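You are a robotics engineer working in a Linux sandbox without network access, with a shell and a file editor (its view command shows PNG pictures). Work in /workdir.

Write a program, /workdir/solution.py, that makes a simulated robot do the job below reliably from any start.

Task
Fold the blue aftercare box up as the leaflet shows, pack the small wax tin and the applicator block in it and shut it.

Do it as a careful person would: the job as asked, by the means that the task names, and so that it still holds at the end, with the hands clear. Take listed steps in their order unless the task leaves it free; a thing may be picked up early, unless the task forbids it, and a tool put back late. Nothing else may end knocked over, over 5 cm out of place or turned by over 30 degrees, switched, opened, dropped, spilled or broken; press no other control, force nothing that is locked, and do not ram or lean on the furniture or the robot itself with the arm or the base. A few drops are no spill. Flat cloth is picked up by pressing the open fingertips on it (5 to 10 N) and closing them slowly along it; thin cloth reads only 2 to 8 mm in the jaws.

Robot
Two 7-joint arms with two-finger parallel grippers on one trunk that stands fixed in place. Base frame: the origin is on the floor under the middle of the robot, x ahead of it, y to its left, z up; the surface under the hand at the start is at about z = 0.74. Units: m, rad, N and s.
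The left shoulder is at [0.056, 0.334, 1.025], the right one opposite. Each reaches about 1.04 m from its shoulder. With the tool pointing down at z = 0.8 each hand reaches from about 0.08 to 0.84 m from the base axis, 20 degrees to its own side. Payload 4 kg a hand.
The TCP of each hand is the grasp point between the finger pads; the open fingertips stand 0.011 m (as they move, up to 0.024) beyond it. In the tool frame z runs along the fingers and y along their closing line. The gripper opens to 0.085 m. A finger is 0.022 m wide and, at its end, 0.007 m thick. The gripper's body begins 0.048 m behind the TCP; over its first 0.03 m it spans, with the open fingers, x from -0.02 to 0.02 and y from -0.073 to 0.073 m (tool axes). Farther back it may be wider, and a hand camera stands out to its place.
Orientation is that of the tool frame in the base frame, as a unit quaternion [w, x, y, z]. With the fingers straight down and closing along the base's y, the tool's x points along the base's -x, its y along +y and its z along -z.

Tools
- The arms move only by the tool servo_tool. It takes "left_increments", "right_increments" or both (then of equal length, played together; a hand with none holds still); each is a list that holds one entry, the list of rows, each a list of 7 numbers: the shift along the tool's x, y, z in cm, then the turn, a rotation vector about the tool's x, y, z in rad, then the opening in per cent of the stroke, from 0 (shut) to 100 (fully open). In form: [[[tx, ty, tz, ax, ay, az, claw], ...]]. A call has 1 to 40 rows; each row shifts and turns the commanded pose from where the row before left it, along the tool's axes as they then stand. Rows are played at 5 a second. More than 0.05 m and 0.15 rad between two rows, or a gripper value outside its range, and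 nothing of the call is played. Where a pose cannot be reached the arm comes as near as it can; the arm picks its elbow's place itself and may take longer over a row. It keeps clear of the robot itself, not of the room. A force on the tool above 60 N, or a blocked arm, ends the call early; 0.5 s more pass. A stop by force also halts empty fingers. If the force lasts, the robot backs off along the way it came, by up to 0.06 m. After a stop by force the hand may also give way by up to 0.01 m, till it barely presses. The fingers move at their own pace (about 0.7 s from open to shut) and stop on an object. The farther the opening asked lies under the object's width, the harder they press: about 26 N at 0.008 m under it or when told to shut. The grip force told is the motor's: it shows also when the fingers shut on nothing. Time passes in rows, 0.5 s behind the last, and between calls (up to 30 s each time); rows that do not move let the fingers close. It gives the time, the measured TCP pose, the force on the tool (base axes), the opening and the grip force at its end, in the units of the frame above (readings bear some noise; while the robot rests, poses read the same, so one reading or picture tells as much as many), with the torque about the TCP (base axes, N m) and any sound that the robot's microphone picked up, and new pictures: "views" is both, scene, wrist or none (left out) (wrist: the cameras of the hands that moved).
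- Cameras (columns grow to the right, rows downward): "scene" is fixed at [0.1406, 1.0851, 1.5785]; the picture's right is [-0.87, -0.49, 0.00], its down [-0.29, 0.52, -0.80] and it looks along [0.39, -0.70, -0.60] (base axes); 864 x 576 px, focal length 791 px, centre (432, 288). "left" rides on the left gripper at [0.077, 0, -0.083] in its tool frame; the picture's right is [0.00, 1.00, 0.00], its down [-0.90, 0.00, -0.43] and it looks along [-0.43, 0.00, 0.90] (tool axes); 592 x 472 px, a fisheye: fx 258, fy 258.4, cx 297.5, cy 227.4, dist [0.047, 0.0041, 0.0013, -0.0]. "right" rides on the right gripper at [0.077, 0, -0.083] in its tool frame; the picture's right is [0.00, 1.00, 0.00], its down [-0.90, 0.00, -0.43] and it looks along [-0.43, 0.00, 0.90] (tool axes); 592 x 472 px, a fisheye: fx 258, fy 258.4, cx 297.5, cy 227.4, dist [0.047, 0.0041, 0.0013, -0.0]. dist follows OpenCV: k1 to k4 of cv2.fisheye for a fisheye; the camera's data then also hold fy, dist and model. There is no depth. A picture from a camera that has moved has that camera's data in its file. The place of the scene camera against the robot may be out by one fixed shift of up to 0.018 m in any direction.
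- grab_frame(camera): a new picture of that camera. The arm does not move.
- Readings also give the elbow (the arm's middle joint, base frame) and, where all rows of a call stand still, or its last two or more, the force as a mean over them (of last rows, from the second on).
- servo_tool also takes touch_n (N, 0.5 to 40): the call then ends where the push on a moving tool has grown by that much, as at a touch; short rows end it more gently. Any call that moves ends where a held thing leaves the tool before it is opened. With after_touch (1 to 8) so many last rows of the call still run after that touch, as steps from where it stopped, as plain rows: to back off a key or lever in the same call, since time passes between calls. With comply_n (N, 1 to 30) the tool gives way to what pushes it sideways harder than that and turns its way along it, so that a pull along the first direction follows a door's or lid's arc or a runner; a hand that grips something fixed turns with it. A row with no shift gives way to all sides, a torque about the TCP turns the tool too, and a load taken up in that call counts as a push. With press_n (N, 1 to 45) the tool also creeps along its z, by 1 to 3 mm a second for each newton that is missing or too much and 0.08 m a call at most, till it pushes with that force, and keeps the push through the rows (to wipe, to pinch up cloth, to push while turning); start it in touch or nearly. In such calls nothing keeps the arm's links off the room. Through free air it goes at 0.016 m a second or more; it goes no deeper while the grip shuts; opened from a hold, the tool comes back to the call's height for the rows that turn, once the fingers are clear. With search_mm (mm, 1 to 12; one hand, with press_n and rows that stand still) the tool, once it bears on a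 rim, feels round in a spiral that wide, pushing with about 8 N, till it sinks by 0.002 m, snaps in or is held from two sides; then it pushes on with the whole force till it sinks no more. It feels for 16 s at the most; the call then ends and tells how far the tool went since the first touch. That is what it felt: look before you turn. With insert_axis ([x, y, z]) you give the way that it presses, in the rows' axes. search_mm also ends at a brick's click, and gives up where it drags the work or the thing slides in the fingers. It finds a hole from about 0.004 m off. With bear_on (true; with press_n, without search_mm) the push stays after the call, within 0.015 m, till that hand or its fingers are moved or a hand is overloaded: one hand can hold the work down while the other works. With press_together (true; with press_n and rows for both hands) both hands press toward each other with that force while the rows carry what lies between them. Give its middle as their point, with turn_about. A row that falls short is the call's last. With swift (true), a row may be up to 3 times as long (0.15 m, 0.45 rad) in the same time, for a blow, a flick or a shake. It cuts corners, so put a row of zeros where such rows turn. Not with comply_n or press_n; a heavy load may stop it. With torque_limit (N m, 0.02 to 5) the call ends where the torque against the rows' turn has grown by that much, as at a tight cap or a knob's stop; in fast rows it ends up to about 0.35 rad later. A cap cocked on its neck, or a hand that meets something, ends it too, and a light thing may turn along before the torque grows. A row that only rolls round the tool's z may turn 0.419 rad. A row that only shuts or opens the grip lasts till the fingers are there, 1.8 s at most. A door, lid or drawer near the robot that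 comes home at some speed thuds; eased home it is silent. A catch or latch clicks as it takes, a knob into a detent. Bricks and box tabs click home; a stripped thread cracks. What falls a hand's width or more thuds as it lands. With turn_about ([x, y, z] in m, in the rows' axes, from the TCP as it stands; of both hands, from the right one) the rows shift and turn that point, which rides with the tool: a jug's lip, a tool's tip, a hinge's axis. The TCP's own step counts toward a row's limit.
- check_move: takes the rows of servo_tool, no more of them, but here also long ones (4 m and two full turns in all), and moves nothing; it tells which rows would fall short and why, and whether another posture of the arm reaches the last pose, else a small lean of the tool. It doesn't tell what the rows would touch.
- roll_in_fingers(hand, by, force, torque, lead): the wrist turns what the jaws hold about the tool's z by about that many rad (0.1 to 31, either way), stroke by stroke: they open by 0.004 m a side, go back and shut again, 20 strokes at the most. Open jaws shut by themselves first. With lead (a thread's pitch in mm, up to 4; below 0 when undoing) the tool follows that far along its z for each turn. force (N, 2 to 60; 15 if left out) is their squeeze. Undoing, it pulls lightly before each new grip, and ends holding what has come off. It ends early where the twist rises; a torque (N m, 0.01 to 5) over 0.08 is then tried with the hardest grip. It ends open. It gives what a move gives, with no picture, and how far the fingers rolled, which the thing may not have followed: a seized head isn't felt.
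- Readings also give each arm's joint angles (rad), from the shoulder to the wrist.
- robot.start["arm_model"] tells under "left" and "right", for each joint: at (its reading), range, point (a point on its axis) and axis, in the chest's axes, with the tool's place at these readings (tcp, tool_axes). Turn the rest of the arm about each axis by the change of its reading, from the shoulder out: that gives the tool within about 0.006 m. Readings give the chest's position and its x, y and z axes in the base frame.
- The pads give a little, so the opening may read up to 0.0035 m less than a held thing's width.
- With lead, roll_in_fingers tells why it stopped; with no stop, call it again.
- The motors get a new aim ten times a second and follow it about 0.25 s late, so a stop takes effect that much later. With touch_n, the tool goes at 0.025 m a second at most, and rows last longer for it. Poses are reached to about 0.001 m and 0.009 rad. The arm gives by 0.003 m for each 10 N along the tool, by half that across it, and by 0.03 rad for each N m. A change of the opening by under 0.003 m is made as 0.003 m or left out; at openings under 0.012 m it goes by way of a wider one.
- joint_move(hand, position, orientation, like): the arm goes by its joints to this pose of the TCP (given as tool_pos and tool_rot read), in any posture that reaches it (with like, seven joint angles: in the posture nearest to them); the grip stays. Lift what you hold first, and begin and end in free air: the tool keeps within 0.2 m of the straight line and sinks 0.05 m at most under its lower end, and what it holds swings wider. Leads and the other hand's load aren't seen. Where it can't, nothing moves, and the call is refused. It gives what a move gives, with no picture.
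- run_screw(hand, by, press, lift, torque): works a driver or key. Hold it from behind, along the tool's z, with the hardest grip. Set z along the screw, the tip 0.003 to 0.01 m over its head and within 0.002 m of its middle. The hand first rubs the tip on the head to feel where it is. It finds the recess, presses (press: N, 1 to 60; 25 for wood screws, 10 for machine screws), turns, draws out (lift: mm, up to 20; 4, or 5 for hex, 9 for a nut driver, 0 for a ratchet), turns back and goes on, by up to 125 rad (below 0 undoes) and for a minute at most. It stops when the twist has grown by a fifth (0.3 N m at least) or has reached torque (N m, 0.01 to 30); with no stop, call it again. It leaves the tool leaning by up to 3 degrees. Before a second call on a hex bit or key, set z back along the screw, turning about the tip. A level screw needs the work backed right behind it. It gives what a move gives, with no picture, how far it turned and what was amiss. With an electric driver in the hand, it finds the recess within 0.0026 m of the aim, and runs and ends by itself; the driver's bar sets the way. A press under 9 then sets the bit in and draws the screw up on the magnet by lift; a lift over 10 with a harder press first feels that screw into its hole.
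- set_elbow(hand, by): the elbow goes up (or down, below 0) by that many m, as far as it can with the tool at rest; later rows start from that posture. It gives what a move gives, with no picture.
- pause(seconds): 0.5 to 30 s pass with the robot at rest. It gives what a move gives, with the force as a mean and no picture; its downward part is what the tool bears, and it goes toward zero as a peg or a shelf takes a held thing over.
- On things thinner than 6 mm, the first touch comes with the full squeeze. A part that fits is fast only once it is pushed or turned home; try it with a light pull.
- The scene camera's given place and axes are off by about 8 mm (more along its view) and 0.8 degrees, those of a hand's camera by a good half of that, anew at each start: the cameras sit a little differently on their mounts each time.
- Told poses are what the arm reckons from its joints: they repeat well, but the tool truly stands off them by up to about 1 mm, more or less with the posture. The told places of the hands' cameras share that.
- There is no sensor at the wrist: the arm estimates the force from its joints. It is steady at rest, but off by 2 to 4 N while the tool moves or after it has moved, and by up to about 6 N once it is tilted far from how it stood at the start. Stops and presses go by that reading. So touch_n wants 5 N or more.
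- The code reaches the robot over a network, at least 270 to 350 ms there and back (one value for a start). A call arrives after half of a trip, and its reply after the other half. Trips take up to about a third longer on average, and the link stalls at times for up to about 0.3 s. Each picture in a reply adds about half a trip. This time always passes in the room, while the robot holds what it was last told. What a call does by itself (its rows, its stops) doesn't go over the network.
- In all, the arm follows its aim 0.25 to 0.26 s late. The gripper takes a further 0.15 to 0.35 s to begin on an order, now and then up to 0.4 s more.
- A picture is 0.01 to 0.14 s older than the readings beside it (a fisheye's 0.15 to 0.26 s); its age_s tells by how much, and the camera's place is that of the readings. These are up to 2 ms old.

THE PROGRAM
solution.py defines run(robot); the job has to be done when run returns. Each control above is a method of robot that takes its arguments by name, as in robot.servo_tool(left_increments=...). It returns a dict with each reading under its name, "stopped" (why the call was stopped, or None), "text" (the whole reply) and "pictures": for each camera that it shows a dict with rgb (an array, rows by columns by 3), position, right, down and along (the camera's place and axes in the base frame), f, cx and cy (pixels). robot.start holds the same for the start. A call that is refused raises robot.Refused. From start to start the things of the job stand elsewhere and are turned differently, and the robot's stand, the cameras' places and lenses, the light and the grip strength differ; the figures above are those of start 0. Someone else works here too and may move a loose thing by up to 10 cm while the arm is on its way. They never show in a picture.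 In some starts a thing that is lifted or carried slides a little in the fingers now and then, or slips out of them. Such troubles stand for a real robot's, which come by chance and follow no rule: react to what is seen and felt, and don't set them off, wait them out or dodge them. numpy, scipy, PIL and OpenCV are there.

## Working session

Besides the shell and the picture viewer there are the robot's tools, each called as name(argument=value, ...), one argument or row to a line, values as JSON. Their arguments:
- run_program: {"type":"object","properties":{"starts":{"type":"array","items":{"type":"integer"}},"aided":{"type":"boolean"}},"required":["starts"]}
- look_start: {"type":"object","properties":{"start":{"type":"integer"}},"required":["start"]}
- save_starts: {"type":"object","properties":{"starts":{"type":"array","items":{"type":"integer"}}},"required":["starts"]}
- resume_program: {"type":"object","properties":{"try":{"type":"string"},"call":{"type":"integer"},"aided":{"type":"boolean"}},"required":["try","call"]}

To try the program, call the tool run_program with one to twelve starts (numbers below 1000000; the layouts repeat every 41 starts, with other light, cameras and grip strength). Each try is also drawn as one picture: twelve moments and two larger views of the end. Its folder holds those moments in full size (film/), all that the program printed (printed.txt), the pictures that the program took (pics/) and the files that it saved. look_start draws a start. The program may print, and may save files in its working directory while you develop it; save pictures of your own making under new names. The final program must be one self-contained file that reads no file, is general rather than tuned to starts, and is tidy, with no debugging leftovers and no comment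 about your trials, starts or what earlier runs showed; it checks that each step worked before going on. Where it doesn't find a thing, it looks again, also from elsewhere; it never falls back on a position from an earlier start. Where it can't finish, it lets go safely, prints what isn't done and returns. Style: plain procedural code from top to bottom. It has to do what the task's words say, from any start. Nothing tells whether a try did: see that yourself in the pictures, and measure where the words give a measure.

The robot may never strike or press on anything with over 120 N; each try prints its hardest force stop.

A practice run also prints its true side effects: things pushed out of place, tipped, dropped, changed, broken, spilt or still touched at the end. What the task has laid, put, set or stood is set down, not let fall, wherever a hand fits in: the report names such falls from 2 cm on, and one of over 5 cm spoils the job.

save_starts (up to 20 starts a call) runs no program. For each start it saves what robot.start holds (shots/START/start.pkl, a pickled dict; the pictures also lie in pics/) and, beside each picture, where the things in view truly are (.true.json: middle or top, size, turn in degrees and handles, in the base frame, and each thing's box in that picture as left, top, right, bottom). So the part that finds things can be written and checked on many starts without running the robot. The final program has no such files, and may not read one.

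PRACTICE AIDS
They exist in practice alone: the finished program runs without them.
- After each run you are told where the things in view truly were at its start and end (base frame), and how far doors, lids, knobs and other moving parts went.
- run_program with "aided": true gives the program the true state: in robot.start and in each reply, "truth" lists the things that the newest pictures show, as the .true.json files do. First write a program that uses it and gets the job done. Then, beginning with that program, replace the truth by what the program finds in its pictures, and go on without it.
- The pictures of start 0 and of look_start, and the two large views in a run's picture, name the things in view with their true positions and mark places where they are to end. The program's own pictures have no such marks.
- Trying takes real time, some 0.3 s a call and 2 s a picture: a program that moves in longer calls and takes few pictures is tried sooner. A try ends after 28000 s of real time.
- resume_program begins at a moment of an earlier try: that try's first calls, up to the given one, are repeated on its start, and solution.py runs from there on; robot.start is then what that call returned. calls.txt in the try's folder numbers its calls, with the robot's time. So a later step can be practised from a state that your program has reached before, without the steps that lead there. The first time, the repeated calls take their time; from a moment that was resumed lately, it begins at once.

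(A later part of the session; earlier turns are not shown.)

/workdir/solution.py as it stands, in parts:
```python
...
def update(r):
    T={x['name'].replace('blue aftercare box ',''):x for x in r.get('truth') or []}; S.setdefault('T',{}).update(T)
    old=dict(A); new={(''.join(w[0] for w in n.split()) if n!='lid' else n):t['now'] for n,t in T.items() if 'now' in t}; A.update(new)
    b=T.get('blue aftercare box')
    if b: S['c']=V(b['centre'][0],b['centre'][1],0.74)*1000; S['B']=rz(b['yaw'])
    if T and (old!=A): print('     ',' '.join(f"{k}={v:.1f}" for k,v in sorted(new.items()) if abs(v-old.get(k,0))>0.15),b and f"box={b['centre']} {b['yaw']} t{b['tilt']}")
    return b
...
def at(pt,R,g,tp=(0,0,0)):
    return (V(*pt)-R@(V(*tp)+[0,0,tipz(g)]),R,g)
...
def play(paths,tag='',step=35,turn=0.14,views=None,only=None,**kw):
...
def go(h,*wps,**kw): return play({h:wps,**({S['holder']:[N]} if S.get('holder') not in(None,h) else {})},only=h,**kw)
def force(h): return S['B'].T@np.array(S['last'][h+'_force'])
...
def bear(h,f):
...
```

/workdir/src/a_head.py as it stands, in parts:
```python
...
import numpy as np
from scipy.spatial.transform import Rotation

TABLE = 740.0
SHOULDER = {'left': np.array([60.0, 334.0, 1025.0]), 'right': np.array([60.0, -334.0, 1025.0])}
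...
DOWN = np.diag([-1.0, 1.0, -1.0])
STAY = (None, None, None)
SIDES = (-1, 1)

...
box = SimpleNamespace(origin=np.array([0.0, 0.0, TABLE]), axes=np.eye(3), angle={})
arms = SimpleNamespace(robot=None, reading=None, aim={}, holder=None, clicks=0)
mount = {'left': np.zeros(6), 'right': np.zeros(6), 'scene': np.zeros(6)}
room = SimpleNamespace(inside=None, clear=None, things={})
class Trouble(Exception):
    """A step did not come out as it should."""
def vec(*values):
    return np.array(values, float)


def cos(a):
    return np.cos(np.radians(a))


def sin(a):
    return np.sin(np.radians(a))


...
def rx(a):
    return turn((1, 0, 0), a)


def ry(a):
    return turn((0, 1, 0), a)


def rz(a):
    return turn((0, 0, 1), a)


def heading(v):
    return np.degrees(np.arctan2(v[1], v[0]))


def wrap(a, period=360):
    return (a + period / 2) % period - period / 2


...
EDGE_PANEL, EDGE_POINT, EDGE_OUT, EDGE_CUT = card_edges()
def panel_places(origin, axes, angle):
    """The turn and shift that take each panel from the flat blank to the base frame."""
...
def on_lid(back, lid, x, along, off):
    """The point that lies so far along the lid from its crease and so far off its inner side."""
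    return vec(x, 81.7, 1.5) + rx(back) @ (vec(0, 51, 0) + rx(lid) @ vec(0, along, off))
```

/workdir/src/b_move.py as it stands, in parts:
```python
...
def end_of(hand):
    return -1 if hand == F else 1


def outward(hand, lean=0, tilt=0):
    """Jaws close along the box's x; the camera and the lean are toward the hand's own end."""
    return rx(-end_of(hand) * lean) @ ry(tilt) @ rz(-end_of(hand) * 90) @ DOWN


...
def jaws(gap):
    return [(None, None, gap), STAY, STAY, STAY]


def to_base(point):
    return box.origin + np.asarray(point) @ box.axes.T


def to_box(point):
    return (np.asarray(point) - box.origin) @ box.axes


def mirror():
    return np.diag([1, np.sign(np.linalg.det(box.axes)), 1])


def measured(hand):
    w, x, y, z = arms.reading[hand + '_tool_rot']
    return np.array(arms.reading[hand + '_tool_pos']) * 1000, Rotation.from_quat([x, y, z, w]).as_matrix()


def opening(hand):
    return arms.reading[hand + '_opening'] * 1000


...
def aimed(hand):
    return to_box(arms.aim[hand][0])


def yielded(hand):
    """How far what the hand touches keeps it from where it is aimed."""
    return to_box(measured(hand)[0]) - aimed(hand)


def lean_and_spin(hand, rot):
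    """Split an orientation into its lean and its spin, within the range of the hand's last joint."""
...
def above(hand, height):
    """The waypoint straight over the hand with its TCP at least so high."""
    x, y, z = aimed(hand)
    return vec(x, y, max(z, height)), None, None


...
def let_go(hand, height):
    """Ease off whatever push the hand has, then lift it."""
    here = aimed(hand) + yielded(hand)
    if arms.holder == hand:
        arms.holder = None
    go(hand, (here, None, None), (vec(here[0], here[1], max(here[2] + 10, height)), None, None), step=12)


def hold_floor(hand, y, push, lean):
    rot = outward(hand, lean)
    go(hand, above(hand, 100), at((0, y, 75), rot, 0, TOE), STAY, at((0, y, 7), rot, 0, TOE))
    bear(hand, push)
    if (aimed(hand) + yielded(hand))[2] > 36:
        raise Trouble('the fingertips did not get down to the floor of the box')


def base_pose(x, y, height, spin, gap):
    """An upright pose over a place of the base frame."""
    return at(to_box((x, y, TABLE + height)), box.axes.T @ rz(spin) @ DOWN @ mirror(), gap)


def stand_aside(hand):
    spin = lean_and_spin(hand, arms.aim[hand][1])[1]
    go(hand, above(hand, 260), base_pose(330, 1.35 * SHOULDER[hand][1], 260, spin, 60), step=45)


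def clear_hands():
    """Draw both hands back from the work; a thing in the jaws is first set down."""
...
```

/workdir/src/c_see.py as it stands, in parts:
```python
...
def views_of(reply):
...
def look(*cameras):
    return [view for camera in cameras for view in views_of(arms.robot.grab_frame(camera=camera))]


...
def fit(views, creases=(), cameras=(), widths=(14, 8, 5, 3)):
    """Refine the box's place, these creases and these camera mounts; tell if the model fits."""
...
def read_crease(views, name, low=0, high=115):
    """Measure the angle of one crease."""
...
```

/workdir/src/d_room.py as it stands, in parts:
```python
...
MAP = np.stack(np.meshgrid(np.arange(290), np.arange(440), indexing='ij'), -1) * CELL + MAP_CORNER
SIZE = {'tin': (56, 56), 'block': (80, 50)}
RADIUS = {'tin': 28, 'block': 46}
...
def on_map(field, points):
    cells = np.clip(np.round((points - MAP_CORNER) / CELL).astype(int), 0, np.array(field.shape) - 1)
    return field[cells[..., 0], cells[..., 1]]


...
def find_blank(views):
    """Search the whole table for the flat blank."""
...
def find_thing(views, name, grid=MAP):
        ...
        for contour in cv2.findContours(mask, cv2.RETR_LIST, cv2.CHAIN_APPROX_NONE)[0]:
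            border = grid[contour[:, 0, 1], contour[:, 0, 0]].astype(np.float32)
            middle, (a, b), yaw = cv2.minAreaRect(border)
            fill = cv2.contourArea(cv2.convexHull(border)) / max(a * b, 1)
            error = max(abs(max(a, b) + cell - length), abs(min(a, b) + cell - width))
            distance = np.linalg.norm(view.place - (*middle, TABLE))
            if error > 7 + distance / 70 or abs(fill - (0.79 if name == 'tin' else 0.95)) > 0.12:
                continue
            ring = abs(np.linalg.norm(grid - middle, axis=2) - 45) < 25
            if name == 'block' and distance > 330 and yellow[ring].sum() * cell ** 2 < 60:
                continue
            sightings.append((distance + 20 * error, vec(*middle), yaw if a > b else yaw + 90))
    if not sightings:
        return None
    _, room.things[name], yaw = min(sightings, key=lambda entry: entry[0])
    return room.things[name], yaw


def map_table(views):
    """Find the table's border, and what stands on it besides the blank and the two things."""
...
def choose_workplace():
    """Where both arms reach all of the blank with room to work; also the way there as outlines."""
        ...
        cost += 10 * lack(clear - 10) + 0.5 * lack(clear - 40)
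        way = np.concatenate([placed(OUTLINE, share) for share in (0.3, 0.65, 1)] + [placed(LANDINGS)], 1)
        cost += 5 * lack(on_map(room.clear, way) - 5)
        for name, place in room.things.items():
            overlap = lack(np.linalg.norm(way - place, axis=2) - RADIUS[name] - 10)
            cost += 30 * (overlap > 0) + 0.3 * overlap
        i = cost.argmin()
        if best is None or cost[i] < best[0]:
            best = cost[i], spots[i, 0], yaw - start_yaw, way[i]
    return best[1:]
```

View /workdir/dev/m.png

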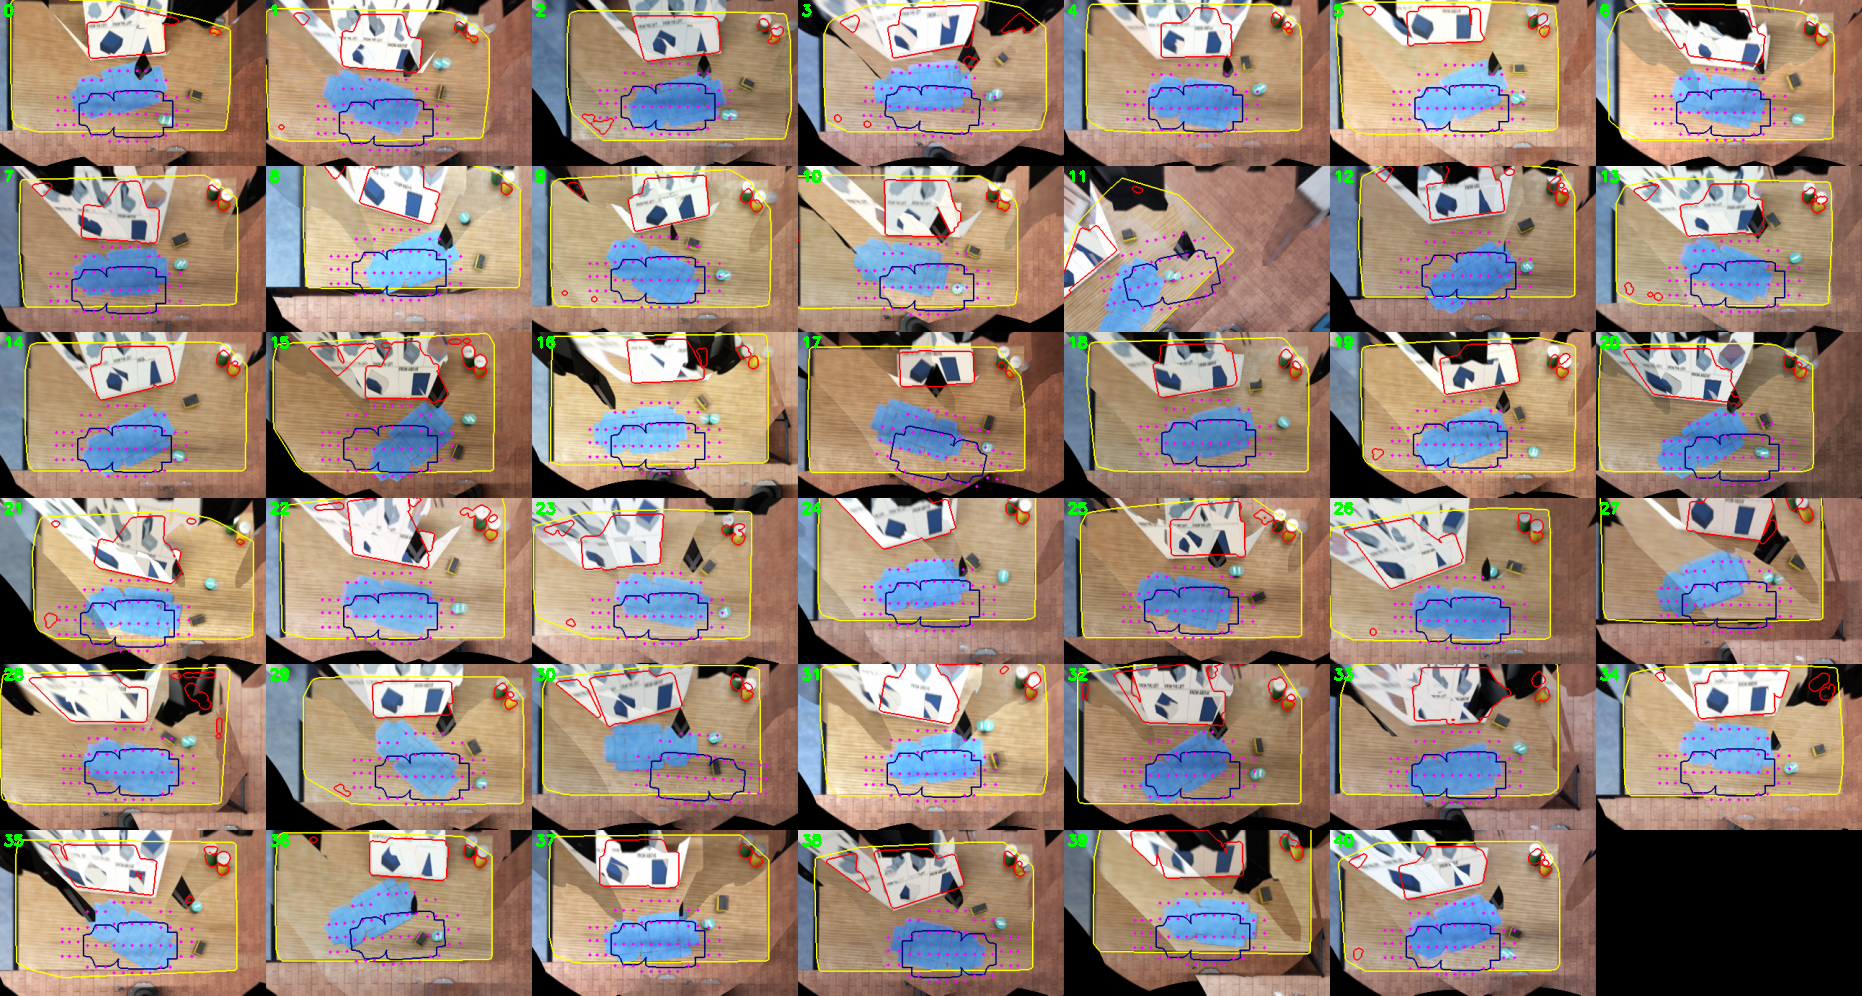

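```bash
cd /workdir && python3 - <<'EOF'
s=open('src/d_room.py').read()
s=s.replace("""            ring = abs(np.linalg.norm(grid - middle, axis=2) - 45) < 25
            if name == 'block' and distance > 330 and yellow[ring].sum() * cell ** 2 < 60:
                continue
""","""            apart = np.linalg.norm(grid - middle, axis=2)
            if name == 'block' and distance > 400 and yellow[apart < 70].sum() * cell ** 2 < 60:
                continue
            if name == 'tin' and red[apart < 15].max() < np.median(red[apart < 25]) + 25:
                continue
""")
open('src/d_room.py','w').write(s)
EOF
cat >> src/c_see.py <<'EOF'
def watch(hand, *waypoints):
    """Move, come to rest and take the hand cameras' pictures."""
    return views_of(go(hand, *waypoints, STAY, STAY, views='wrist'))


def inspect(views, *creases):
    """Bring the box's place and these creases up to date."""
    fit(views)
    for name in creases:
        read_crease(views, name)
    if not fit(views, creases):
        raise Trouble('the box does not look as it should')


EOF
cat > src/e_setout.py <<'EOF'
# ---------------------------------------------------------------- setting out

def surveys():
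    """Pictures of the table from one pair of viewpoints after another."""
    for left, right in (((470, 330), (500, -110)), ((430, 600), (460, 150)), ((470, 80), (450, -420))):
        paths = {hand: [above(hand, 280), base_pose(*place, 280, spin, 85), STAY]
                 for hand, place, spin in (('left', left, 90), ('right', right, -90))}
        yield views_of(play(paths, views='both'))


def nearest_hand(place):
    """The hand with the shorter way to a place; the other one makes room."""
    near, far = sorted(SHOULDER, key=lambda hand: np.linalg.norm(place[:2] - SHOULDER[hand][:2]))
    stand_aside(far)
    return near


def reaching(hand, place):
    """An orientation that leans toward the shoulder, the more the farther off the place is."""
    arm = place - SHOULDER[hand][:2]
    lean = np.clip((np.linalg.norm(arm) - 600) / 5.3, 25, 55)
    return box.axes.T @ rz(heading(arm)) @ ry(-lean) @ ACROSS @ mirror()


def around(place):
    return np.stack(np.meshgrid(*[np.arange(-170, 171)] * 2, indexing='ij'), -1) + place


def hover_over(name):
    """Go to a loose thing and see it from above; if it is gone, search the table for it."""
    elsewhere = surveys()
    for _ in range(5):
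        place = room.things[name]
        hand = nearest_hand(place)
        views = watch(hand, above(hand, 230), at(to_box((*place, TABLE + 205)), reaching(hand, place), 0))
        seen = find_thing(views, name, around(place))
        if seen and np.linalg.norm(seen[0] - place) < 50:
            return hand, *seen
        if not seen and not any(find_thing(views, name) for views in elsewhere):
            break
    raise Trouble(f'the {name} was not found')


def card_points():
    """Points all over the edges of the box as it is folded now, in the base frame."""
    rots, shifts = panel_places(box.origin, box.axes, box.angle)
    return (np.einsum('nij,nj->ni', rots[EDGE_PANEL], EDGE_POINT) + shifts[EDGE_PANEL])[::3]


def free_spot(name, hand, reserved):
    """The nearest place, with a clear way to it, where the thing is out of the way and easy to take."""
    start, radius = room.things[name], RADIUS[name]
    spots = MAP[::2, ::2][(room.inside > 55)[::2, ::2]]
    other = next(key for key in SIZE if key != name)
    card = cKDTree(card_points()[:, :2])

    def gaps(points):
        return np.array([card.query(points)[0], on_map(room.clear, points),
                         np.linalg.norm(points - room.things[other], axis=1) - RADIUS[other]]) - radius

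    reach = np.linalg.norm(spots - SHOULDER[hand][:2], axis=1)
    margins = [650 - reach, reach - 380, on_map(room.clear, spots) - 125, *(gaps(spots) - 45),
               cKDTree(reserved).query(spots)[0] - radius - 30]
    for share in np.linspace(0.1, 0.9, 9):
        margins += [*3 * (gaps(start + (spots - start) * share) - np.minimum(gaps(start[None]) - 4, 10))]
    cost = np.linalg.norm(spots - start, axis=1) - 20 * np.minimum(margins, 0).sum(0)
    return spots[cost.argmin()]


def slide_thing(name, reserved):
    """Slide a loose thing to a free spot with a fingertip on its top."""
    hand, place, _ = hover_over(name)
    goal = free_spot(name, hand, reserved)
    rot = reaching(hand, place)
    seen = find_thing(watch(hand, at(to_box((*place, TABLE + 85)), rot, 0, HEEL)), name, around(place))
    if seen:
        place = seen[0]
    go(hand, at(to_box((*place, TABLE + 30)), rot, 0, HEEL))
    go(hand, at(to_box((*place, TABLE + 8)), rot, 0, HEEL), step=4, touch_n=5)
    go(hand, (aimed(hand) + vec(*goal - place, 0) @ box.axes, None, None), STAY, step=10, press_n=6)
    arms.aim[hand] = (*measured(hand), 0)
    let_go(hand, 70)
    room.things[name] = goal


def slide_box(spot, yaw):
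    """Slide and turn the box with two open fingertips on its floor."""
    hand = nearest_hand(box.origin)
    rot = outward(hand) @ rz(180)
    inspect(watch(hand, above(hand, 230), at((0, 0, 200), rot, 70)))
    go(hand, at((0, 0, 70), rot, 70), at((0, 0, 12), rot, 70), STAY)
    go(hand, at((0, 0, -12), rot, 70), step=3, touch_n=6)
    swing = box.axes.T @ rz(yaw - heading(box.axes[:, 0])) @ box.axes
    goal = vec(*to_box((*spot, TABLE))[:2], aimed(hand)[2])
    count = int(max(np.linalg.norm(goal[:2]) / 10, abs(heading(swing[:, 0])) / 2.5)) + 2
    path = [(aimed(hand) + (goal - aimed(hand)) * t, rz(heading(swing[:, 0]) * t) @ rot, 70)
            for t in np.linspace(0, 1, count)]
    go(hand, STAY, STAY, *path, STAY, press_n=12)
    arms.aim[hand] = (*measured(hand), 70)
    box.origin, box.axes = vec(*measured(hand)[0][:2], TABLE), box.axes @ swing
    let_go(hand, 70)


def set_out():
    """Find everything, slide the blank to where both arms reach it, and true the cameras on it."""
    global F, B
    views = [] if room.things else views_of(arms.robot.start)
    for more in surveys():
        views += more
        if find_blank(views) and all(find_thing(views, name) for name in SIZE):
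            break
    else:
        raise Trouble('the blank, the tin and the block were not all found')
    F, B = ('right', 'left') if np.linalg.det(box.axes) > 0 else ('left', 'right')
    map_table(views)
    spot, yaw, way = choose_workplace()
    for name in sorted(SIZE, key=lambda key: -np.linalg.norm(room.things[key] - box.origin[:2])):
        if np.linalg.norm(way - room.things[name], axis=1).min() < RADIUS[name] + 10:
            slide_thing(name, way)
    slide_box(spot, yaw)

    views = []
    for front, back in (
            (at((0, -80, 170), outward(B), 85), at((0, 220, 170), outward(F), 85)),
            (at((-75, -55, 110), ACROSS, 85), at((-75, 175, 110), ACROSS, 85)),
            (at((0, -30, 90), outward(F, 20), 0), at((0, 130, 150), outward(B, 10), 0))):
        views += views_of(play({F: [above(F, 170), front, STAY, STAY], B: [above(B, 170), back, STAY, STAY]},
                               views='wrist'))
    if not (find_blank(views) and fit(views, cameras=(F, B))):
        raise Trouble('the blank did not lie still')
    if np.linalg.norm(box.origin[:2] - spot) > 22 or abs(heading(box.axes[:, 0]) - yaw) > 5:
        raise Trouble('the blank did not follow the fingers')


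EOF
sed -i 's/best = cost\[i\], spots\[i, 0\], yaw - start_yaw, way\[i\]/best = cost[i], spots[i, 0], yaw, way[i]/' src/d_room.py
sed -i 's/^from scipy.spatial.transform import Rotation/from scipy.spatial import cKDTree\nfrom scipy.spatial.transform import Rotation/' src/a_head.py
cat > src/f_fold.py <<'EOF'
# ---------------------------------------------------------------- folding the tray

WALLS = [('side', s) for s in SIDES]
WINGS = [('wing', s) for s in SIDES]


def overlook(hand):
    return watch(hand, above(hand, 100), at((0, end_of(hand) * 90, 140), outward(hand, 8), 0))


def lift_edge(hand, rot, spot, edge, inward, length, angle, push=14):
    """Press a finger's pad against a cut edge that lies on the table and swing the panel up."""
    def pad(inset, height):
        return at((*(edge + inset * inward), height), rot, 40, spot)

    go(hand, pad(-8, 65), pad(-8, 10), STAY, pad(-8, 3), pad(-8, -3), STAY, STAY, step=25)
    level = np.clip(yielded(hand)[2] - 3, -1, 1.5) + 0.6
    dig = (box.axes @ (*inward, 0))[0] * push / 8  # pushing away from the robot drives the tip down
    go(hand, pad(-8, level + 1), pad(-4, level), pad(0, level), pad(push, level + dig), STAY, STAY, step=3.5)
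    give = np.clip(-yielded(hand)[:2] @ inward + 1.5, 3, push + 5)
    arc = []
    for a in np.linspace(0, angle, 16)[1:]:
        radius = length - give * (1 - max(0, a - 30) / 80)
        arc.append(pad(push - give + length - radius * cos(a) + min(3, a / 10),
                       level + dig + min(a / 3, 4) - max(0, a - 20) / 10 + radius * sin(a)))
    go(hand, *arc, STAY, step=12)


def fold_side(s):
    if box.angle['side', s] < 25:
        rot, spot = outward(B, 18, 6 * s), (11, 20 * s, 0)
        go(B, at((s * 135, 45, 90), rot, 40, spot))
        lift_edge(B, rot, spot, vec(s * 127.5, 15), vec(-s, 0), 51, 75)
        go(B, at((s * 137, 15, 52), rot, 40, spot), at((s * 137, 50, 70), rot, 40, spot), step=12)
    rot, spot = outward(B, 20, 12 * s), (11, -7 * s, 0)

    def push(a):
        return at((s * (76.5 + 37 * cos(a) + 1.5 * sin(a)), 50, 1.5 + 37 * sin(a) - 1.5 * cos(a)), rot, 0, spot)

    # Card springs back by about half, so a crease that is to stand upright is bent nearly double.
    go(B, at((s * 133, 50, 65), rot, 0, spot), STAY, at((s * 133, 50, 8), rot, 0, spot), step=20)
    go(B, *map(push, np.linspace(15, 166, 17)), STAY, STAY, *map(push, range(155, 64, -10)), step=12)
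    box.angle['side', s] = 88


def fold_sides():
    hold_floor(F, -5, 35, 28)
    inspect(overlook(B), *WALLS)
    for s in SIDES:
        if box.angle['side', s] < 76:
            fold_side(s)
            inspect(overlook(B), *WALLS)
    let_go(F, 40)
    if min(box.angle[wall] for wall in WALLS) < 76:
        raise Trouble('a side does not stand')


def fold_ear(hand, s):
    e = end_of(hand)

    def push(a, height=14):
        normal = vec(s * cos(a), e * sin(a))
        point = vec(s * 76.5, e * 78.2) + 45 * vec(-s * sin(a), e * cos(a))
        point += normal * (1.5 + abs(normal) @ (8, 11))
        return at((*point, height), outward(hand, 14, -s * np.clip((a - 95) / 3, 0, 20)), 0)

    first = box.angle.get(('ear', s, e), 0) - 25
    go(hand, above(hand, 95), push(first, 70), push(first), step=25)
    go(hand, *map(push, np.linspace(first, 168, 20)), STAY, STAY, *map(push, np.linspace(160, 62, 9)),
       push(62, 70), step=14)
    box.angle['ear', s, e] = 88


def fold_ears(hand):
    holder = F if hand == B else B
    ears = [('ear', s, end_of(hand)) for s in SIDES]
    go(hand, above(hand, 100), at((0, end_of(hand) * 90, 140), outward(hand, 8), 0))
    hold_floor(holder, end_of(holder) * 38, 30, 22)
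    inspect(overlook(hand), *ears)
    for ear in ears:
        if box.angle[ear] < 76:
            fold_ear(hand, ear[1])
    inspect(overlook(hand), *ears)
    if min(box.angle[ear] for ear in ears) < 76:
        raise Trouble('an ear does not stay folded in')


def fold_back_ears():
    fold_ears(B)
    let_go(F, 90)


def fold_front_ears():
    fold_ears(F)


def raise_front():
    """Stand the end panel up, take it, and swing the front wall up with it."""
    if arms.holder != B:
        overlook(F)
        hold_floor(B, 38, 30, 22)
        inspect(overlook(F), 'front', 'inner')
    if box.angle.get('front', 0) > 25:
        return
    rot, spot = rx(6) @ ACROSS, (0, 20, 0)

    def carry(a, gap=0):
        return at((0, -81.5 - 54.4 * cos(a), 29 + 53 * sin(a)), rot, gap)

    go(F, at((0, -196, 110), outward(F, 8), 40), at((0, -196, 80), rot, 40, spot))
    lift_edge(F, rot, spot, vec(0, -188), vec(0, 1), 51, 84)
    go(F, at((0, -139, 29), rot, 40, spot), at((0, -139, 29), rot, 20, (0, 10, 0)), carry(0), *jaws(0), step=8)
    if opening(F) < 1.5:
        raise Trouble('the end panel did not come up')
    go(F, *map(carry, range(5, 91, 5)), STAY)
    if opening(F) < 1.5:
        raise Trouble('the end panel slipped out of the fingers')
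    go(F, *map(carry, (80, 70, 60)), *jaws(30), at((0, -109, 115), rot, 30), step=15)
    box.angle.update(front=50, inner=40)


def lock_front():
    """Roll the end panel over the ears and press its tabs into the floor."""
    if arms.holder != B:
        overlook(F)
        hold_floor(B, 38, 30, 22)
        inspect(overlook(F), 'front', 'top', 'inner')
    x, rot, spot = 25, rx(12) @ ACROSS, (0, -25.5, 0)
    roll = [at((x, -81.5 + 38 * sin(a) - 5 * cos(a), 52.5 + 38 * cos(a) + 1.5 * sin(a)), rot, 45, spot)
            for a in range(0, 91, 10)]
    pinch = [at((x, -85, height), rx(12 * gap / 45) @ ACROSS, gap, (0, gap / 2, 0))
             for height, gap in ((30, 45), (22, 30), (14, 20), (11, 14)) for _ in range(3)]
    go(F, above(F, 130), at((x, -150, 120), rot, 45, spot), at((x, -150, 62), rot, 45, spot), step=20)
    go(F, at((x, -125, 66), rot, 45, spot), *roll, *pinch, step=7)
    let_go(B, 90)
    press = ry(-35) @ DOWN
    go(B, at((-60, 170, 150), outward(B), 0), at((-150, 110, 160), DOWN, 0), at((-130, -77, 120), press, 0),
       at((-52, -77, 62), press, 0, TOE))
    arms.clicks = 0
    for push in (42, 48, 54):
        go(F, at((x, -78.4, 11), ACROSS, 9), *jaws(0), STAY, step=3)
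        bear(B, push)
        for gap in (14, 0, 14):
            if arms.clicks < 2:
                go(F, *jaws(gap))
        let_go(B, 0)
        if arms.clicks >= 2:
            break
        go(B, at((-52, -77, 62), press, 0, TOE))
    go(F, *jaws(30), above(F, 110), step=15)
    go(B, at((-130, -77, 120), press, 0), at((-150, 110, 160), DOWN, 0), at((-70, 150, 150), ACROSS, 40))
    if arms.clicks < 2:
        raise Trouble('the tabs did not click home')
    box.angle.update({'front': 90, 'top': 92, 'inner': 88, **dict.fromkeys(WALLS, 90),
                      ('ear', -1, -1): 90, ('ear', 1, -1): 90})


# ---------------------------------------------------------------- folding the lid

RESTING = (33, 17)  # about where the back wall and the lid stay by themselves once raised


def lid_grip(back, lid, gap=0, along=138):
    """B on the middle of the lid's end, its fingers along the lid."""
    return at(on_lid(back, lid, 0, along, 0), rx(back + lid - 90) @ ACROSS, gap)


def swing_lid(start, end):
    return [lid_grip(*angles) for angles in np.linspace(start, end, 12)]


def hold_tray(*creases):
    """F holds the tray down and B looks at the lid."""
    if arms.holder != F:
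        go(B, above(B, 250), at((-70, 190, 230), ACROSS, 85))
        hold_floor(F, -35, 25, 15)
    inspect(watch(B, above(B, 250), at((-70, 190, 230), ACROSS, 85)), *creases)


def raise_back():
    hold_tray('back', 'lid')
    if box.angle['back'] + box.angle['lid'] < 6:
        rot, spot = rx(-6) @ ACROSS, (0, -20, 0)
        lift_edge(B, rot, spot, vec(0, 327.5), vec(0, -1), 195, 45, push=9)
        go(B, *[at(on_lid(0, a, 0, along, 0), rot, 40, spot) for a, along in ((35, 194), (28, 220))], step=12)
    rot = rx(-45) @ ACROSS

    def under(lid, along, gap):
        return at(on_lid(0, lid, 0, along, -2), rot, gap, (0, -gap / 2, 0))

    go(B, under(25, 235, 85), under(3.5, 215, 85), under(3.5, 183, 85), under(15, 182, 85), under(25, 175, 60),
       under(35, 160, 40), under(45, 138, 30), under(45, 138, 15), lid_grip(0, 45), *jaws(0), step=15)
    if opening(B) < 1.5:
        raise Trouble('the lid did not come into the fingers')
    go(B, *swing_lid((0, 45), (88, 2)), STAY, STAY, *swing_lid((88, 2), RESTING))
    if opening(B) < 1.5:
        raise Trouble('the lid slipped out of the fingers')
    go(B, *jaws(60), lid_grip(*RESTING, 60, 230))
    box.angle['back'], box.angle['lid'] = RESTING


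def break_wing(s):
    """B takes a wing from its end and rolls it about its crease."""
    def roll(a, gap=0, along=108):
        point = on_lid(*RESTING, s * (72 + 26 * cos(a)), along, 26 * sin(a))
        return at(point, rx(sum(RESTING) - 90) @ rz(-s * a) @ ACROSS, gap)

    go(B, roll(0, 70, 235), roll(0, 70), *jaws(0), STAY)
    if opening(B) < 1.5:
        raise Trouble('a wing did not come into the fingers')
    go(B, *map(roll, range(7, 113, 7)), STAY, *map(roll, range(104, 55, -8)), *jaws(20), roll(56, 20, 235))
    box.angle['wing', s] = 56


def bend_wing(s, back, lid):
    """F presses a wing over against the lid that B holds."""
    def touch(x, off, tilt=8):
        return at(on_lid(back, lid, s * x, 112, off), rx(back + lid) @ ry(s * tilt) @ outward(F, -12), 0,
                  (-11, 7 * s, 0))

    def push(a):
        radius = 28 + max(0, a - 130) / 8
        return touch(72 + radius * cos(a) + 1.5 * sin(a), radius * sin(a) - 1.5 * cos(a))

    go(F, touch(110, 65, 4), touch(110, 18))
    go(F, *map(push, np.linspace(40, 174, 18)), STAY, STAY, *map(push, range(160, 69, -15)), touch(92, 70, 0),
       step=12)
    box.angle['wing', s] = 90


def fold_wings():
    hold_tray('back', 'lid', *WINGS)
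    for s in SIDES:
        if box.angle['wing', s] < 40:
            break_wing(s)
    upright = (73, 17)
    go(B, lid_grip(*RESTING, 70, 235), lid_grip(*RESTING, 70), *jaws(0), STAY)
    if opening(B) < 1.5:
        raise Trouble('the lid did not come into the fingers')
    go(B, *swing_lid(RESTING, upright), STAY)
    let_go(F, 95)
    go(F, at((0, -60, 130), outward(F, 40), 0), at((0, -10, 160), outward(F, 78), 0))
    for s in SIDES:
        if box.angle['wing', s] < 85:
            bend_wing(s, *upright)
    go(F, at((0, -40, 140), outward(F, 60), 0))
    go(B, *swing_lid(upright, RESTING), *jaws(50), lid_grip(*RESTING, 50, 235))
    box.angle['back'], box.angle['lid'] = RESTING
    hold_tray('back', 'lid', *WINGS)
    if min(box.angle[wing] for wing in WINGS) < 85:
        raise Trouble('a wing does not stay folded')


def fold_flap():
    """Fold the flap only a little past square: its spring is what will keep the lid shut."""
    if arms.holder != F:
        hold_tray('back', 'lid', 'flap')

    def grip(back, lid, flap, gap=0, out=13):
        point = on_lid(back, lid, 0, 153, 0) + rx(back + lid + flap) @ (0, out, 0)
        return at(point, rx(back + lid + flap - 90) @ ACROSS, gap)

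    start, folded, raised, rest = (*RESTING, box.angle.get('flap', 0)), (12, 18, 100), (55, 18, 58), (*RESTING, 58)
    go(B, grip(*start, 70, 80), grip(*start, 70), *jaws(0), STAY)
    if opening(B) < 1.5:
        raise Trouble('the flap did not come into the fingers')
    go(B, *[grip(*a) for a in np.linspace(start, folded, 15)], STAY, STAY,
       *[grip(*a) for a in np.linspace(folded, raised, 8)], *[grip(*a) for a in np.linspace(raised, rest, 5)],
       *jaws(30), grip(*rest, 30, 70))
    box.angle['flap'] = 55
    hold_tray('back', 'lid', 'flap')
    let_go(F, 100)
    if box.angle['flap'] < 35:
        raise Trouble('the flap does not stay folded')


EOF
cat > src/g_pack.py <<'EOF'
# ---------------------------------------------------------------- packing

PACKED_AT = {'tin': vec(0, -33), 'block': vec(0, 40)}


def is_packed(name):
    x, y = abs(to_box((*room.things[name], TABLE))[:2] - PACKED_AT[name])
    return x < 40 and y < 13


def grip_rotation(name, hand, place, yaw):
    """The upright grip across the thing that leaves most room for the fingers and the camera."""
    other = next(key for key in SIZE if key != name)
    card = cKDTree(card_points()[:, :2])
    middle = 150 if hand == 'left' else -150
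    choices = []
    for spin in np.arange(0, 360, 15 if name == 'tin' else 180) + yaw:
        rot = rz(spin) @ DOWN
        fingers = place + np.outer((-60, -40, 40, 60), rot[:2, 1])
        body = place + vec((100, 0), (-65, 0), (0, 75), (0, -75)) @ rot[:2, :2].T
        gaps = (card.query(fingers)[0].min(), on_map(room.clear, body).min() + 15,
                np.linalg.norm(fingers[1:3] - room.things[other], axis=1).min() - RADIUS[other], 35)
        twist = abs(wrap(spin - middle))
        choices.append((min(gaps) - 0.02 * twist - 5 * max(0, twist - 135), spin))
    return base_pose(*place, 0, max(choices)[1], 0)[1]


def carry_path(hand, goal, rot):
    """A way that keeps the load low over the table and rises only over the card."""
    card = to_box(card_points())
    swing = (lean_and_spin(hand, box.axes @ rot @ mirror())[1] - lean_and_spin(hand, arms.aim[hand][1])[1])
    path = []
    for t in np.linspace(0, 1, 22):
        point = aimed(hand)[:2] * (1 - t) + goal * t
        apart = np.maximum(np.linalg.norm(card[:, :2] - point, axis=1) - 70, 0)
        path.append((vec(*point, max(42, (card[:, 2] + 42 - 1.5 * apart).max()) + 10),
                     rz(mirror()[1, 1] * swing * (t - 1)) @ rot, None))
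    return path


def pack(name):
    hand, place, yaw = hover_over(name)
    if is_packed(name):
        return
    for _ in range(3):
        if np.linalg.norm(place - SHOULDER[hand][:2]) < 685 and on_map(room.clear, place) > 95:
            break
        slide_thing(name, card_points()[:, :2])
        hand, place, yaw = hover_over(name)
    width = SIZE[name][1]
    rot = grip_rotation(name, hand, place, yaw)
    seen = find_thing(watch(hand, at(to_box((*place, TABLE + 115)), rot, 85)), name, around(place))
    if not seen or np.linalg.norm(seen[0] - place) > 25:
        raise Trouble(f'the {name} is no longer where it was')
    rot = grip_rotation(name, hand, *seen) if name == 'block' else rot
    x, y, _ = to_box((*seen[0], TABLE))
    in_tray = max(abs(x), abs(y)) < 80
    gap = width + (10 if in_tray else 22)
    go(hand, at((x, y, 70), rot, gap), at((x, y, 30), rot, gap), step=20)
    go(hand, (at((x, y, 5 + 3 * in_tray), rot, width)[0], rot, gap), step=5, touch_n=10)
    go(hand, *jaws(0))
    if abs(opening(hand) - width + 6) > 11:
        go(hand, *jaws(gap))
        raise Trouble(f'the {name} did not come into the fingers')

    rot = ACROSS if name == 'block' else outward(hand) @ rz(180)
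    go(hand, *carry_path(hand, PACKED_AT[name], rot), STAY, step=25, carrying=True)
    room.things[name] = to_base((*PACKED_AT[name], 0))[:2]
    go(hand, (at((*PACKED_AT[name], 5), rot, width)[0], None, None), step=5, touch_n=8, carrying=True)
    if aimed(hand)[2] > 45:
        go(hand, *carry_path(hand, vec(x, y), rot), step=25, carrying=True)
        room.things[name] = seen[0]
        raise Trouble(f'the {name} did not go down into the box')
    go(hand, *jaws(width + 8), above(hand, 100), step=12)
    hover_over(name)
    if not is_packed(name):
        raise Trouble(f'the {name} does not lie in the box')


def pack_tin():
    pack('tin')


def pack_block():
    pack('block')


# ---------------------------------------------------------------- shutting

def straddle(lid):
    """B's rear finger stays behind the back wall while its front finger pushes the lid to this angle."""
    rear = vec(0, 84.5, 40)
    front = min((on_lid(90, lid, 0, along, -1.5) for along in np.arange(60, 100, 0.25)),
                key=lambda point: abs(np.linalg.norm(point - rear) - 86))
    return at(rear, rx(-heading((rear[1] - front[1], front[2] - rear[2]))) @ ACROSS, 85, (0, -42.5, 0))


def look_at_box(*creases):
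    paths = {F: [above(F, 200), at((0, -110, 150), outward(F, 10), 70), STAY, STAY],
             B: [above(B, 250), at((-70, 150, 230), ACROSS, 85), STAY, STAY]}
    inspect(views_of(play(paths, views='wrist')), *creases)


def shut():
    look_at_box('back', 'lid')
    rot = outward(F, 42)
    stop = at((0, -86, 45), rot, 70, HEEL)
    go(F, at((0, -105, 80), rot, 70, HEEL), at((0, -95, 45), rot, 70, HEEL), stop, step=20)

    def behind(y, z, lean):
        return at((0, y, z), rx(-lean) @ ACROSS, 85, (0, -42.5, 0))

    go(B, behind(365, 200, 40), behind(365, 15, 50), STAY)
    go(B, behind(230, 15, 55), behind(150, 30, 55), behind(110, 40, 55), straddle(60), STAY, step=12)
    box.angle.update(back=90, lid=60)
    views = watch(F, at((0, -125, 55), rot, 70, HEEL), at((0, -135, 150), outward(F, 20), 0, HEEL)) + look(B)
    inspect(views, 'lid', 'flap')

    def tuck(lid, flap):
        crease = on_lid(90, lid, 0, 153, 0)
        return at(crease + rx(90 + lid + flap) @ (0, min(28, crease[2] - 69), -1.5), rot, 0, HEEL)

    go(F, at((0, -125, 110), rot, 0, HEEL))
    go(F, *[tuck(60, flap) for flap in np.linspace(40, 106, 7)], STAY, step=6)
    angles = np.linspace(60, 79, 12)
    play({B: [straddle(a) for a in angles], F: [tuck(a, 106 - 2 * max(0, a - 74)) for a in angles]})
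    go(F, at((0, -100, 72), rot, 0, HEEL), at((0, -110, 110), outward(F, 25), 0))
    go(B, *map(straddle, range(80, 92)), STAY)
    go(F, at((0, -55, 75), outward(F, 20), 0, TOE), at((0, -55, 58), outward(F, 20), 0, TOE), step=12)
    go(F, at((0, -55, 38), outward(F, 20), 0, TOE), step=3, touch_n=15)
    let_go(F, 110)
    go(B, (aimed(B) + (0, 12, 10), None, None), (aimed(B) + (0, 20, 50), None, None), step=6)
    box.angle.update(lid=92, flap=88)
    look_at_box('lid')
    if box.angle['lid'] < 87:
        raise Trouble('the lid does not stay down')


STEPS = (('set the blank out', set_out), ('fold up the sides', fold_sides),
         ('fold in the back ears', fold_back_ears), ('fold in the front ears', fold_front_ears),
         ('raise the front wall', raise_front), ('roll the front wall over and lock it', lock_front),
         ('raise the back wall', raise_back), ('fold the wings', fold_wings), ('fold the flap', fold_flap),
         ('pack the tin', pack_tin), ('pack the block', pack_block), ('shut the lid', shut))


def run(robot):
    arms.robot, arms.reading = robot, robot.start
    arms.aim = {hand: (*measured(hand), min(85, opening(hand))) for hand in SHOULDER}
    for number, (task, step) in enumerate(STEPS):
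        for _ in range(TRIES):
            try:
                step()
                break
            except Trouble as trouble:
                print(f'Trying to {task}: {trouble}')
                clear_hands()
        else:
            print('Not done:', '; '.join(name for name, _ in STEPS[number:]))
            return
    print('The box is folded, packed and shut.')
EOF
sed -i 's/^SIDES = (-1, 1)/SIDES = (-1, 1)\nTRIES = 4/' src/a_head.py
cat > dev/harness.py <<'EOF'

# ======== dev harness (not part of the final program)
import pickle as _pk, base64 as _b64, sys as _sys, json as _json
np.set_printoptions(precision=1,suppress=True,linewidth=200)
_D=SimpleNamespace(calls=0,T={},log=open('dev.log','w'),t=0,insp=[])
_N={'front wall':'front','wall top':'top','inner wall':'inner','back wall':'back','lid':'lid','lid flap':'flap'}
for _s,_w in((-1,'left'),(1,'right')):
    _N[_w+' side']=('side',_s); _N[_w+' lid wing']=('wing',_s); _N[_w+' front ear']=('ear',_s,-1); _N[_w+' back ear']=('ear',_s,1)
def _p(*a): print(*a,file=_D.log,flush=True)
def _nm(k): return k if isinstance(k,str) else k[0][0]+''.join('-+'[x>0] for x in k[1:])
def _ang():
    m=int(mirror()[1,1]); return {(k if isinstance(k,str) else (k[0],k[1]*m,*k[2:])):_D.T[n]['now'] for n,k in _N.items() if n in _D.T}
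def _tb():
    b=_D.T.get('blue aftercare box')
    return '' if not b else f"box{to_box(np.array(b['centre'])*1000)} {wrap(b['yaw']+90-heading(box.axes[:,1])):.1f}d t{b['tilt']}"
class _Rob:
    def __init__(s,r): s.r=r; s.start=r.start; s.Refused=r.Refused; s.old={}
    def __getattr__(s,n):
        def f(**k):
            fr=_sys._getframe(1); names=[]
            while fr and fr.f_code.co_name not in('run','g'):
                if fr.f_code.co_name not in('play','go','watch','look','<listcomp>'): names.append(f'{fr.f_code.co_name}')
                fr=fr.f_back
            if n=='servo_tool' and 'views' not in k and set(names[:1])&set(_PICS): k['views']='wrist'
            r=getattr(s.r,n)(**k); _D.calls+=1
            new={t['name'].replace('blue aftercare box ',''):t for t in r.get('truth') or []}
            if r['pictures']: _D.T.update(new)
            o=f"{_D.calls} {r.get('time_s',0):.0f}s {'<'.join(names[:2])}"
            if n=='servo_tool':
                arms.reading=r
                for h in(F,B):
                    if h+'_increments' in k and h!=arms.holder: o+=f" {'F' if h==F else 'B'}{to_box(measured(h)[0]).round()} e{yielded(h)} f{force(h).round()} o{opening(h):.1f}"
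                if arms.holder: o+=f" hold{force(arms.holder).round()}"
                o+=' '+(r['stopped'] or '')[:90]+' '.join(l[:170] for l in r['text'].split('\n') if not l.startswith(('time_s','left_','right_','chest','left joints','right joints','stopped in','stops so')))
            _p(o.replace('. ',' ').replace('.]',']').replace('  ',' '))
            if new and r['pictures']:
                a=_ang(); _p('     T',' '.join(f'{_nm(k)}={v:.1f}' for k,v in a.items() if abs(v-s.old.get(k,0))>0.45),_tb()); s.old=a
            return r
        return f
_inspect=inspect
def inspect(views,*cr):
    _D.insp.append(dict(call=_D.calls,views=[(v.name,v.data) for v in views],box=_pk.dumps(box),mount=dict(mount),cr=cr,T=dict(_D.T),ang=_ang())); _pk.dump(_D.insp[-1],open(f'insp_{_D.calls:03d}.pkl','wb'))
    try: _inspect(views,*cr)
    finally: a=_ang(); _p('   SEE',_tb(),' '.join(f'{_nm(k)} {box.angle.get(k,0):.0f}/{a.get(k,-99):.0f}' for k in cr))
_find=find_thing
def find_thing(views,name,*a):
    r=_find(views,name,*a); t=_D.T.get({'tin':'small wax tin','block':'applicator block'}[name])
    _p('   SEE',name,r and r[0],r and t and (r[0]-np.array(t['centre'][:2])*1000,round(wrap(r[1]-t['yaw'],180)),t['centre'][2],t['tilt'])); return r
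def _wrap(i,f):
    def g():
        _pk.dump((box,mount,room,arms.aim,arms.holder,F,B,_D.calls,i),open(f'state_{_D.calls:03d}_{f.__name__}.pkl','wb'))
        _p(f'== {f.__name__} at call {_D.calls}',box.origin[:2],f'{heading(box.axes[:,0]):.1f}',*([mount['left'],mount['right']] if i==1 else []))
        try: f()
        except Trouble as e: _p('== TROUBLE',e); raise
    return g
_run=run
def run(robot):
    global STEPS,F,B,TRIES
    first=0; TRIES=_TRIES
    steps=[(n,_wrap(i,f)) for i,(n,f) in enumerate(STEPS)]
    if _STATE:
        import zlib
        b,m,r,aim,holder,F,B,_D.calls,first=_pk.loads(zlib.decompress(_b64.b64decode(_STATE)))
        vars(box).update(vars(b)); mount.update(m); vars(room).update(vars(r))
        def restore(): arms.aim=aim; arms.holder=holder
        STEPS=[('restore',restore)]+steps[first:_LAST]
    else: STEPS=steps[:_LAST]
    _run(_Rob(robot))
EOF
cat > dev/build.py <<'EOF'
import sys,glob,base64,zlib
# build.py [final] | key=value: last=N tries=N pics=a,b state=RUN:CALL
src=''.join(open(f).read() for f in sorted(glob.glob('/workdir/src/[a-y]_*.py')))
if sys.argv[1:]!=['final']:
    o=dict(a.split('=') for a in sys.argv[1:]); st=''
    if 'state' in o:
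        r,c=o['state'].split(':'); f=sorted(glob.glob(f'/workdir/runs/{int(r):03d}_*/state_*{c}*.pkl'))[0]; print(f); st=base64.b64encode(zlib.compress(open(f,'rb').read())).decode()
    src+=f"\n_LAST={o.get('last',99)}; _TRIES={o.get('tries',1)}; _PICS={o.get('pics','').split(',')}; _STATE={st!r}\n"+open('/workdir/dev/harness.py').read()
open('/workdir/solution.py','w').write(src); compile(src,'s','exec')
EOF
python3 dev/build.py tries=1 pics=lock_front,shut,raise_front,raise_back; python3 -m pyflakes solution.py 2>&1 | head
```

```text
python3.13: No module named pyflakes
```

run_program(
  starts=[3],
  aided=true,
)

```text
start 3: the program ran to its end; ended at 50 s after 17 calls; force stops 0; side effects: none; picture: runs/055_start3/film.png
truly, at the start (base frame, m): blue aftercare box middle [0.661, 0.158, 0.741], turned 5.0 degrees; small wax tin middle [0.602, -0.151, 0.749], turned 171.0 degrees; blue aftercare box inside top [0.661, 0.16, 0.743], turned 5.0 degrees; applicator block middle [0.805, -0.206, 0.749], turned -46.0 degrees; blue aftercare box left back ear middle [0.549, 0.255, 0.741], turned to 0.0 degrees (shut 90.0, open 0.0); blue aftercare box left side middle [0.559, 0.149, 0.741], turned to -0.0 degrees (shut 90.0, open 0.0); blue aftercare box left lid wing middle [0.55, 0.361, 0.741], turned to 0.0 degrees (shut 90.0, open 0.0); blue aftercare box back wall middle [0.651, 0.265, 0.741], turned to -0.0 degrees (shut 90.0, open 0.0); blue aftercare box left front ear middle [0.569, 0.042, 0.741], turned to -0.0 degrees (shut 90.0, open 0.0); blue aftercare box lid middle [0.642, 0.366, 0.741], turned to 0.0 degrees (shut 90.0, open 0.0); blue aftercare box front wall middle [0.67, 0.051, 0.741], turned to -0.0 degrees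 (shut 90.0, open 0.0); blue aftercare box inner wall middle [0.676, -0.006, 0.741], turned to 0.0 degrees (shut 90.0, open 0.0); blue aftercare box right back ear middle [0.753, 0.273, 0.741], turned to 0.0 degrees (shut 90.0, open 0.0); blue aftercare box wall top middle [0.673, 0.022, 0.741], turned to -0.0 degrees (shut 90.0, open 0.0); blue aftercare box right side middle [0.762, 0.167, 0.741], turned to -0.0 degrees (shut 90.0, open 0.0); blue aftercare box lid flap middle [0.633, 0.463, 0.741], turned to 0.0 degrees (shut 90.0, open 0.0)
truly, at the end (base frame, m): blue aftercare box middle [0.567, 0.133, 0.742], turned -7.0 degrees; small wax tin middle [0.602, -0.151, 0.749], turned 171.0 degrees; blue aftercare box inside top [0.567, 0.135, 0.743], turned -7.0 degrees; applicator block middle [0.805, -0.206, 0.749], turned -46.0 degrees; blue aftercare box front wall middle [0.555, 0.027, 0.742], turned to 0.0 degrees (shut 90.0, open 0.0); blue aftercare box wall top middle [0.552, -0.002, 0.742], turned to 0.0 degrees (shut 90.0, open 0.0); blue aftercare box left front ear middle [0.454, 0.038, 0.742], turned to 0.0 degrees (shut 90.0, open 0.0); blue aftercare box inner wall middle [0.548, -0.03, 0.742], turned to 0.0 degrees (shut 90.0, open 0.0); blue aftercare box left side middle [0.466, 0.145, 0.742], turned to 0.0 degrees (shut 90.0, open 0.0); blue aftercare box right front ear middle [0.656, 0.015, 0.742], turned to 0.0 degrees (shut 90.0, open 0.0); blue aftercare box right side middle [0.669, 0.121, 0.742], turned to 0.0 degrees (shut 90.0, open 0.0); blue aftercare box back wall middle [0.58, 0.24, 0.741], turned to -0.0 degrees (shut 90.0, open 0.0); blue aftercare box left back ear middle [0.478, 0.251, 0.742], turned to 0.0 degrees (shut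 90.0, open 0.0); blue aftercare box lid middle [0.591, 0.341, 0.741], turned to 0.0 degrees (shut 90.0, open 0.0); blue aftercare box left lid wing middle [0.501, 0.355, 0.742], turned to 0.0 degrees (shut 90.0, open 0.0); blue aftercare box right back ear middle [0.681, 0.227, 0.742], turned to 0.0 degrees (shut 90.0, open 0.0)
truly, parts that move: blue aftercare box left back ear turns from 90 (shut) to 0 (open) degrees: 0 at the start, 0 to 0 on the way, 0 at the end; blue aftercare box left side turns from 90 (shut) to 0 (open) degrees: -0 at the start, -0 to -0 on the way, 0 at the end; blue aftercare box left lid wing turns from 90 (shut) to 0 (open) degrees: 0 at the start, 0 to 0 on the way, 0 at the end; blue aftercare box back wall turns from 90 (shut) to 0 (open) degrees: -0 at the start, -0 to -0 on the way, -0 at the end; blue aftercare box left front ear turns from 90 (shut) to 0 (open) degrees: -0 at the start, -0 to -0 on the way, 0 at the end; blue aftercare box lid turns from 90 (shut) to 0 (open) degrees: 0 at the start, 0 to 0 on the way, 0 at the end; blue aftercare box front wall turns from 90 (shut) to 0 (open) degrees: -0 at the start, -0 to -0 on the way, 0 at the end; blue aftercare box inner wall turns from 90 (shut) to 0 (open) degrees: 0 at the start, 0 to 0 on the way, 0 at the end
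Trying to set the blank out: the blank did not follow the fingers
Not done: set the blank out; fold up the sides; fold in the back ears; fold in the front ears; raise the front wall; roll the front wall over and lock it; raise the back wall; fold the wings; fold the flap; pack the tin; pack the block; shut the lid
```

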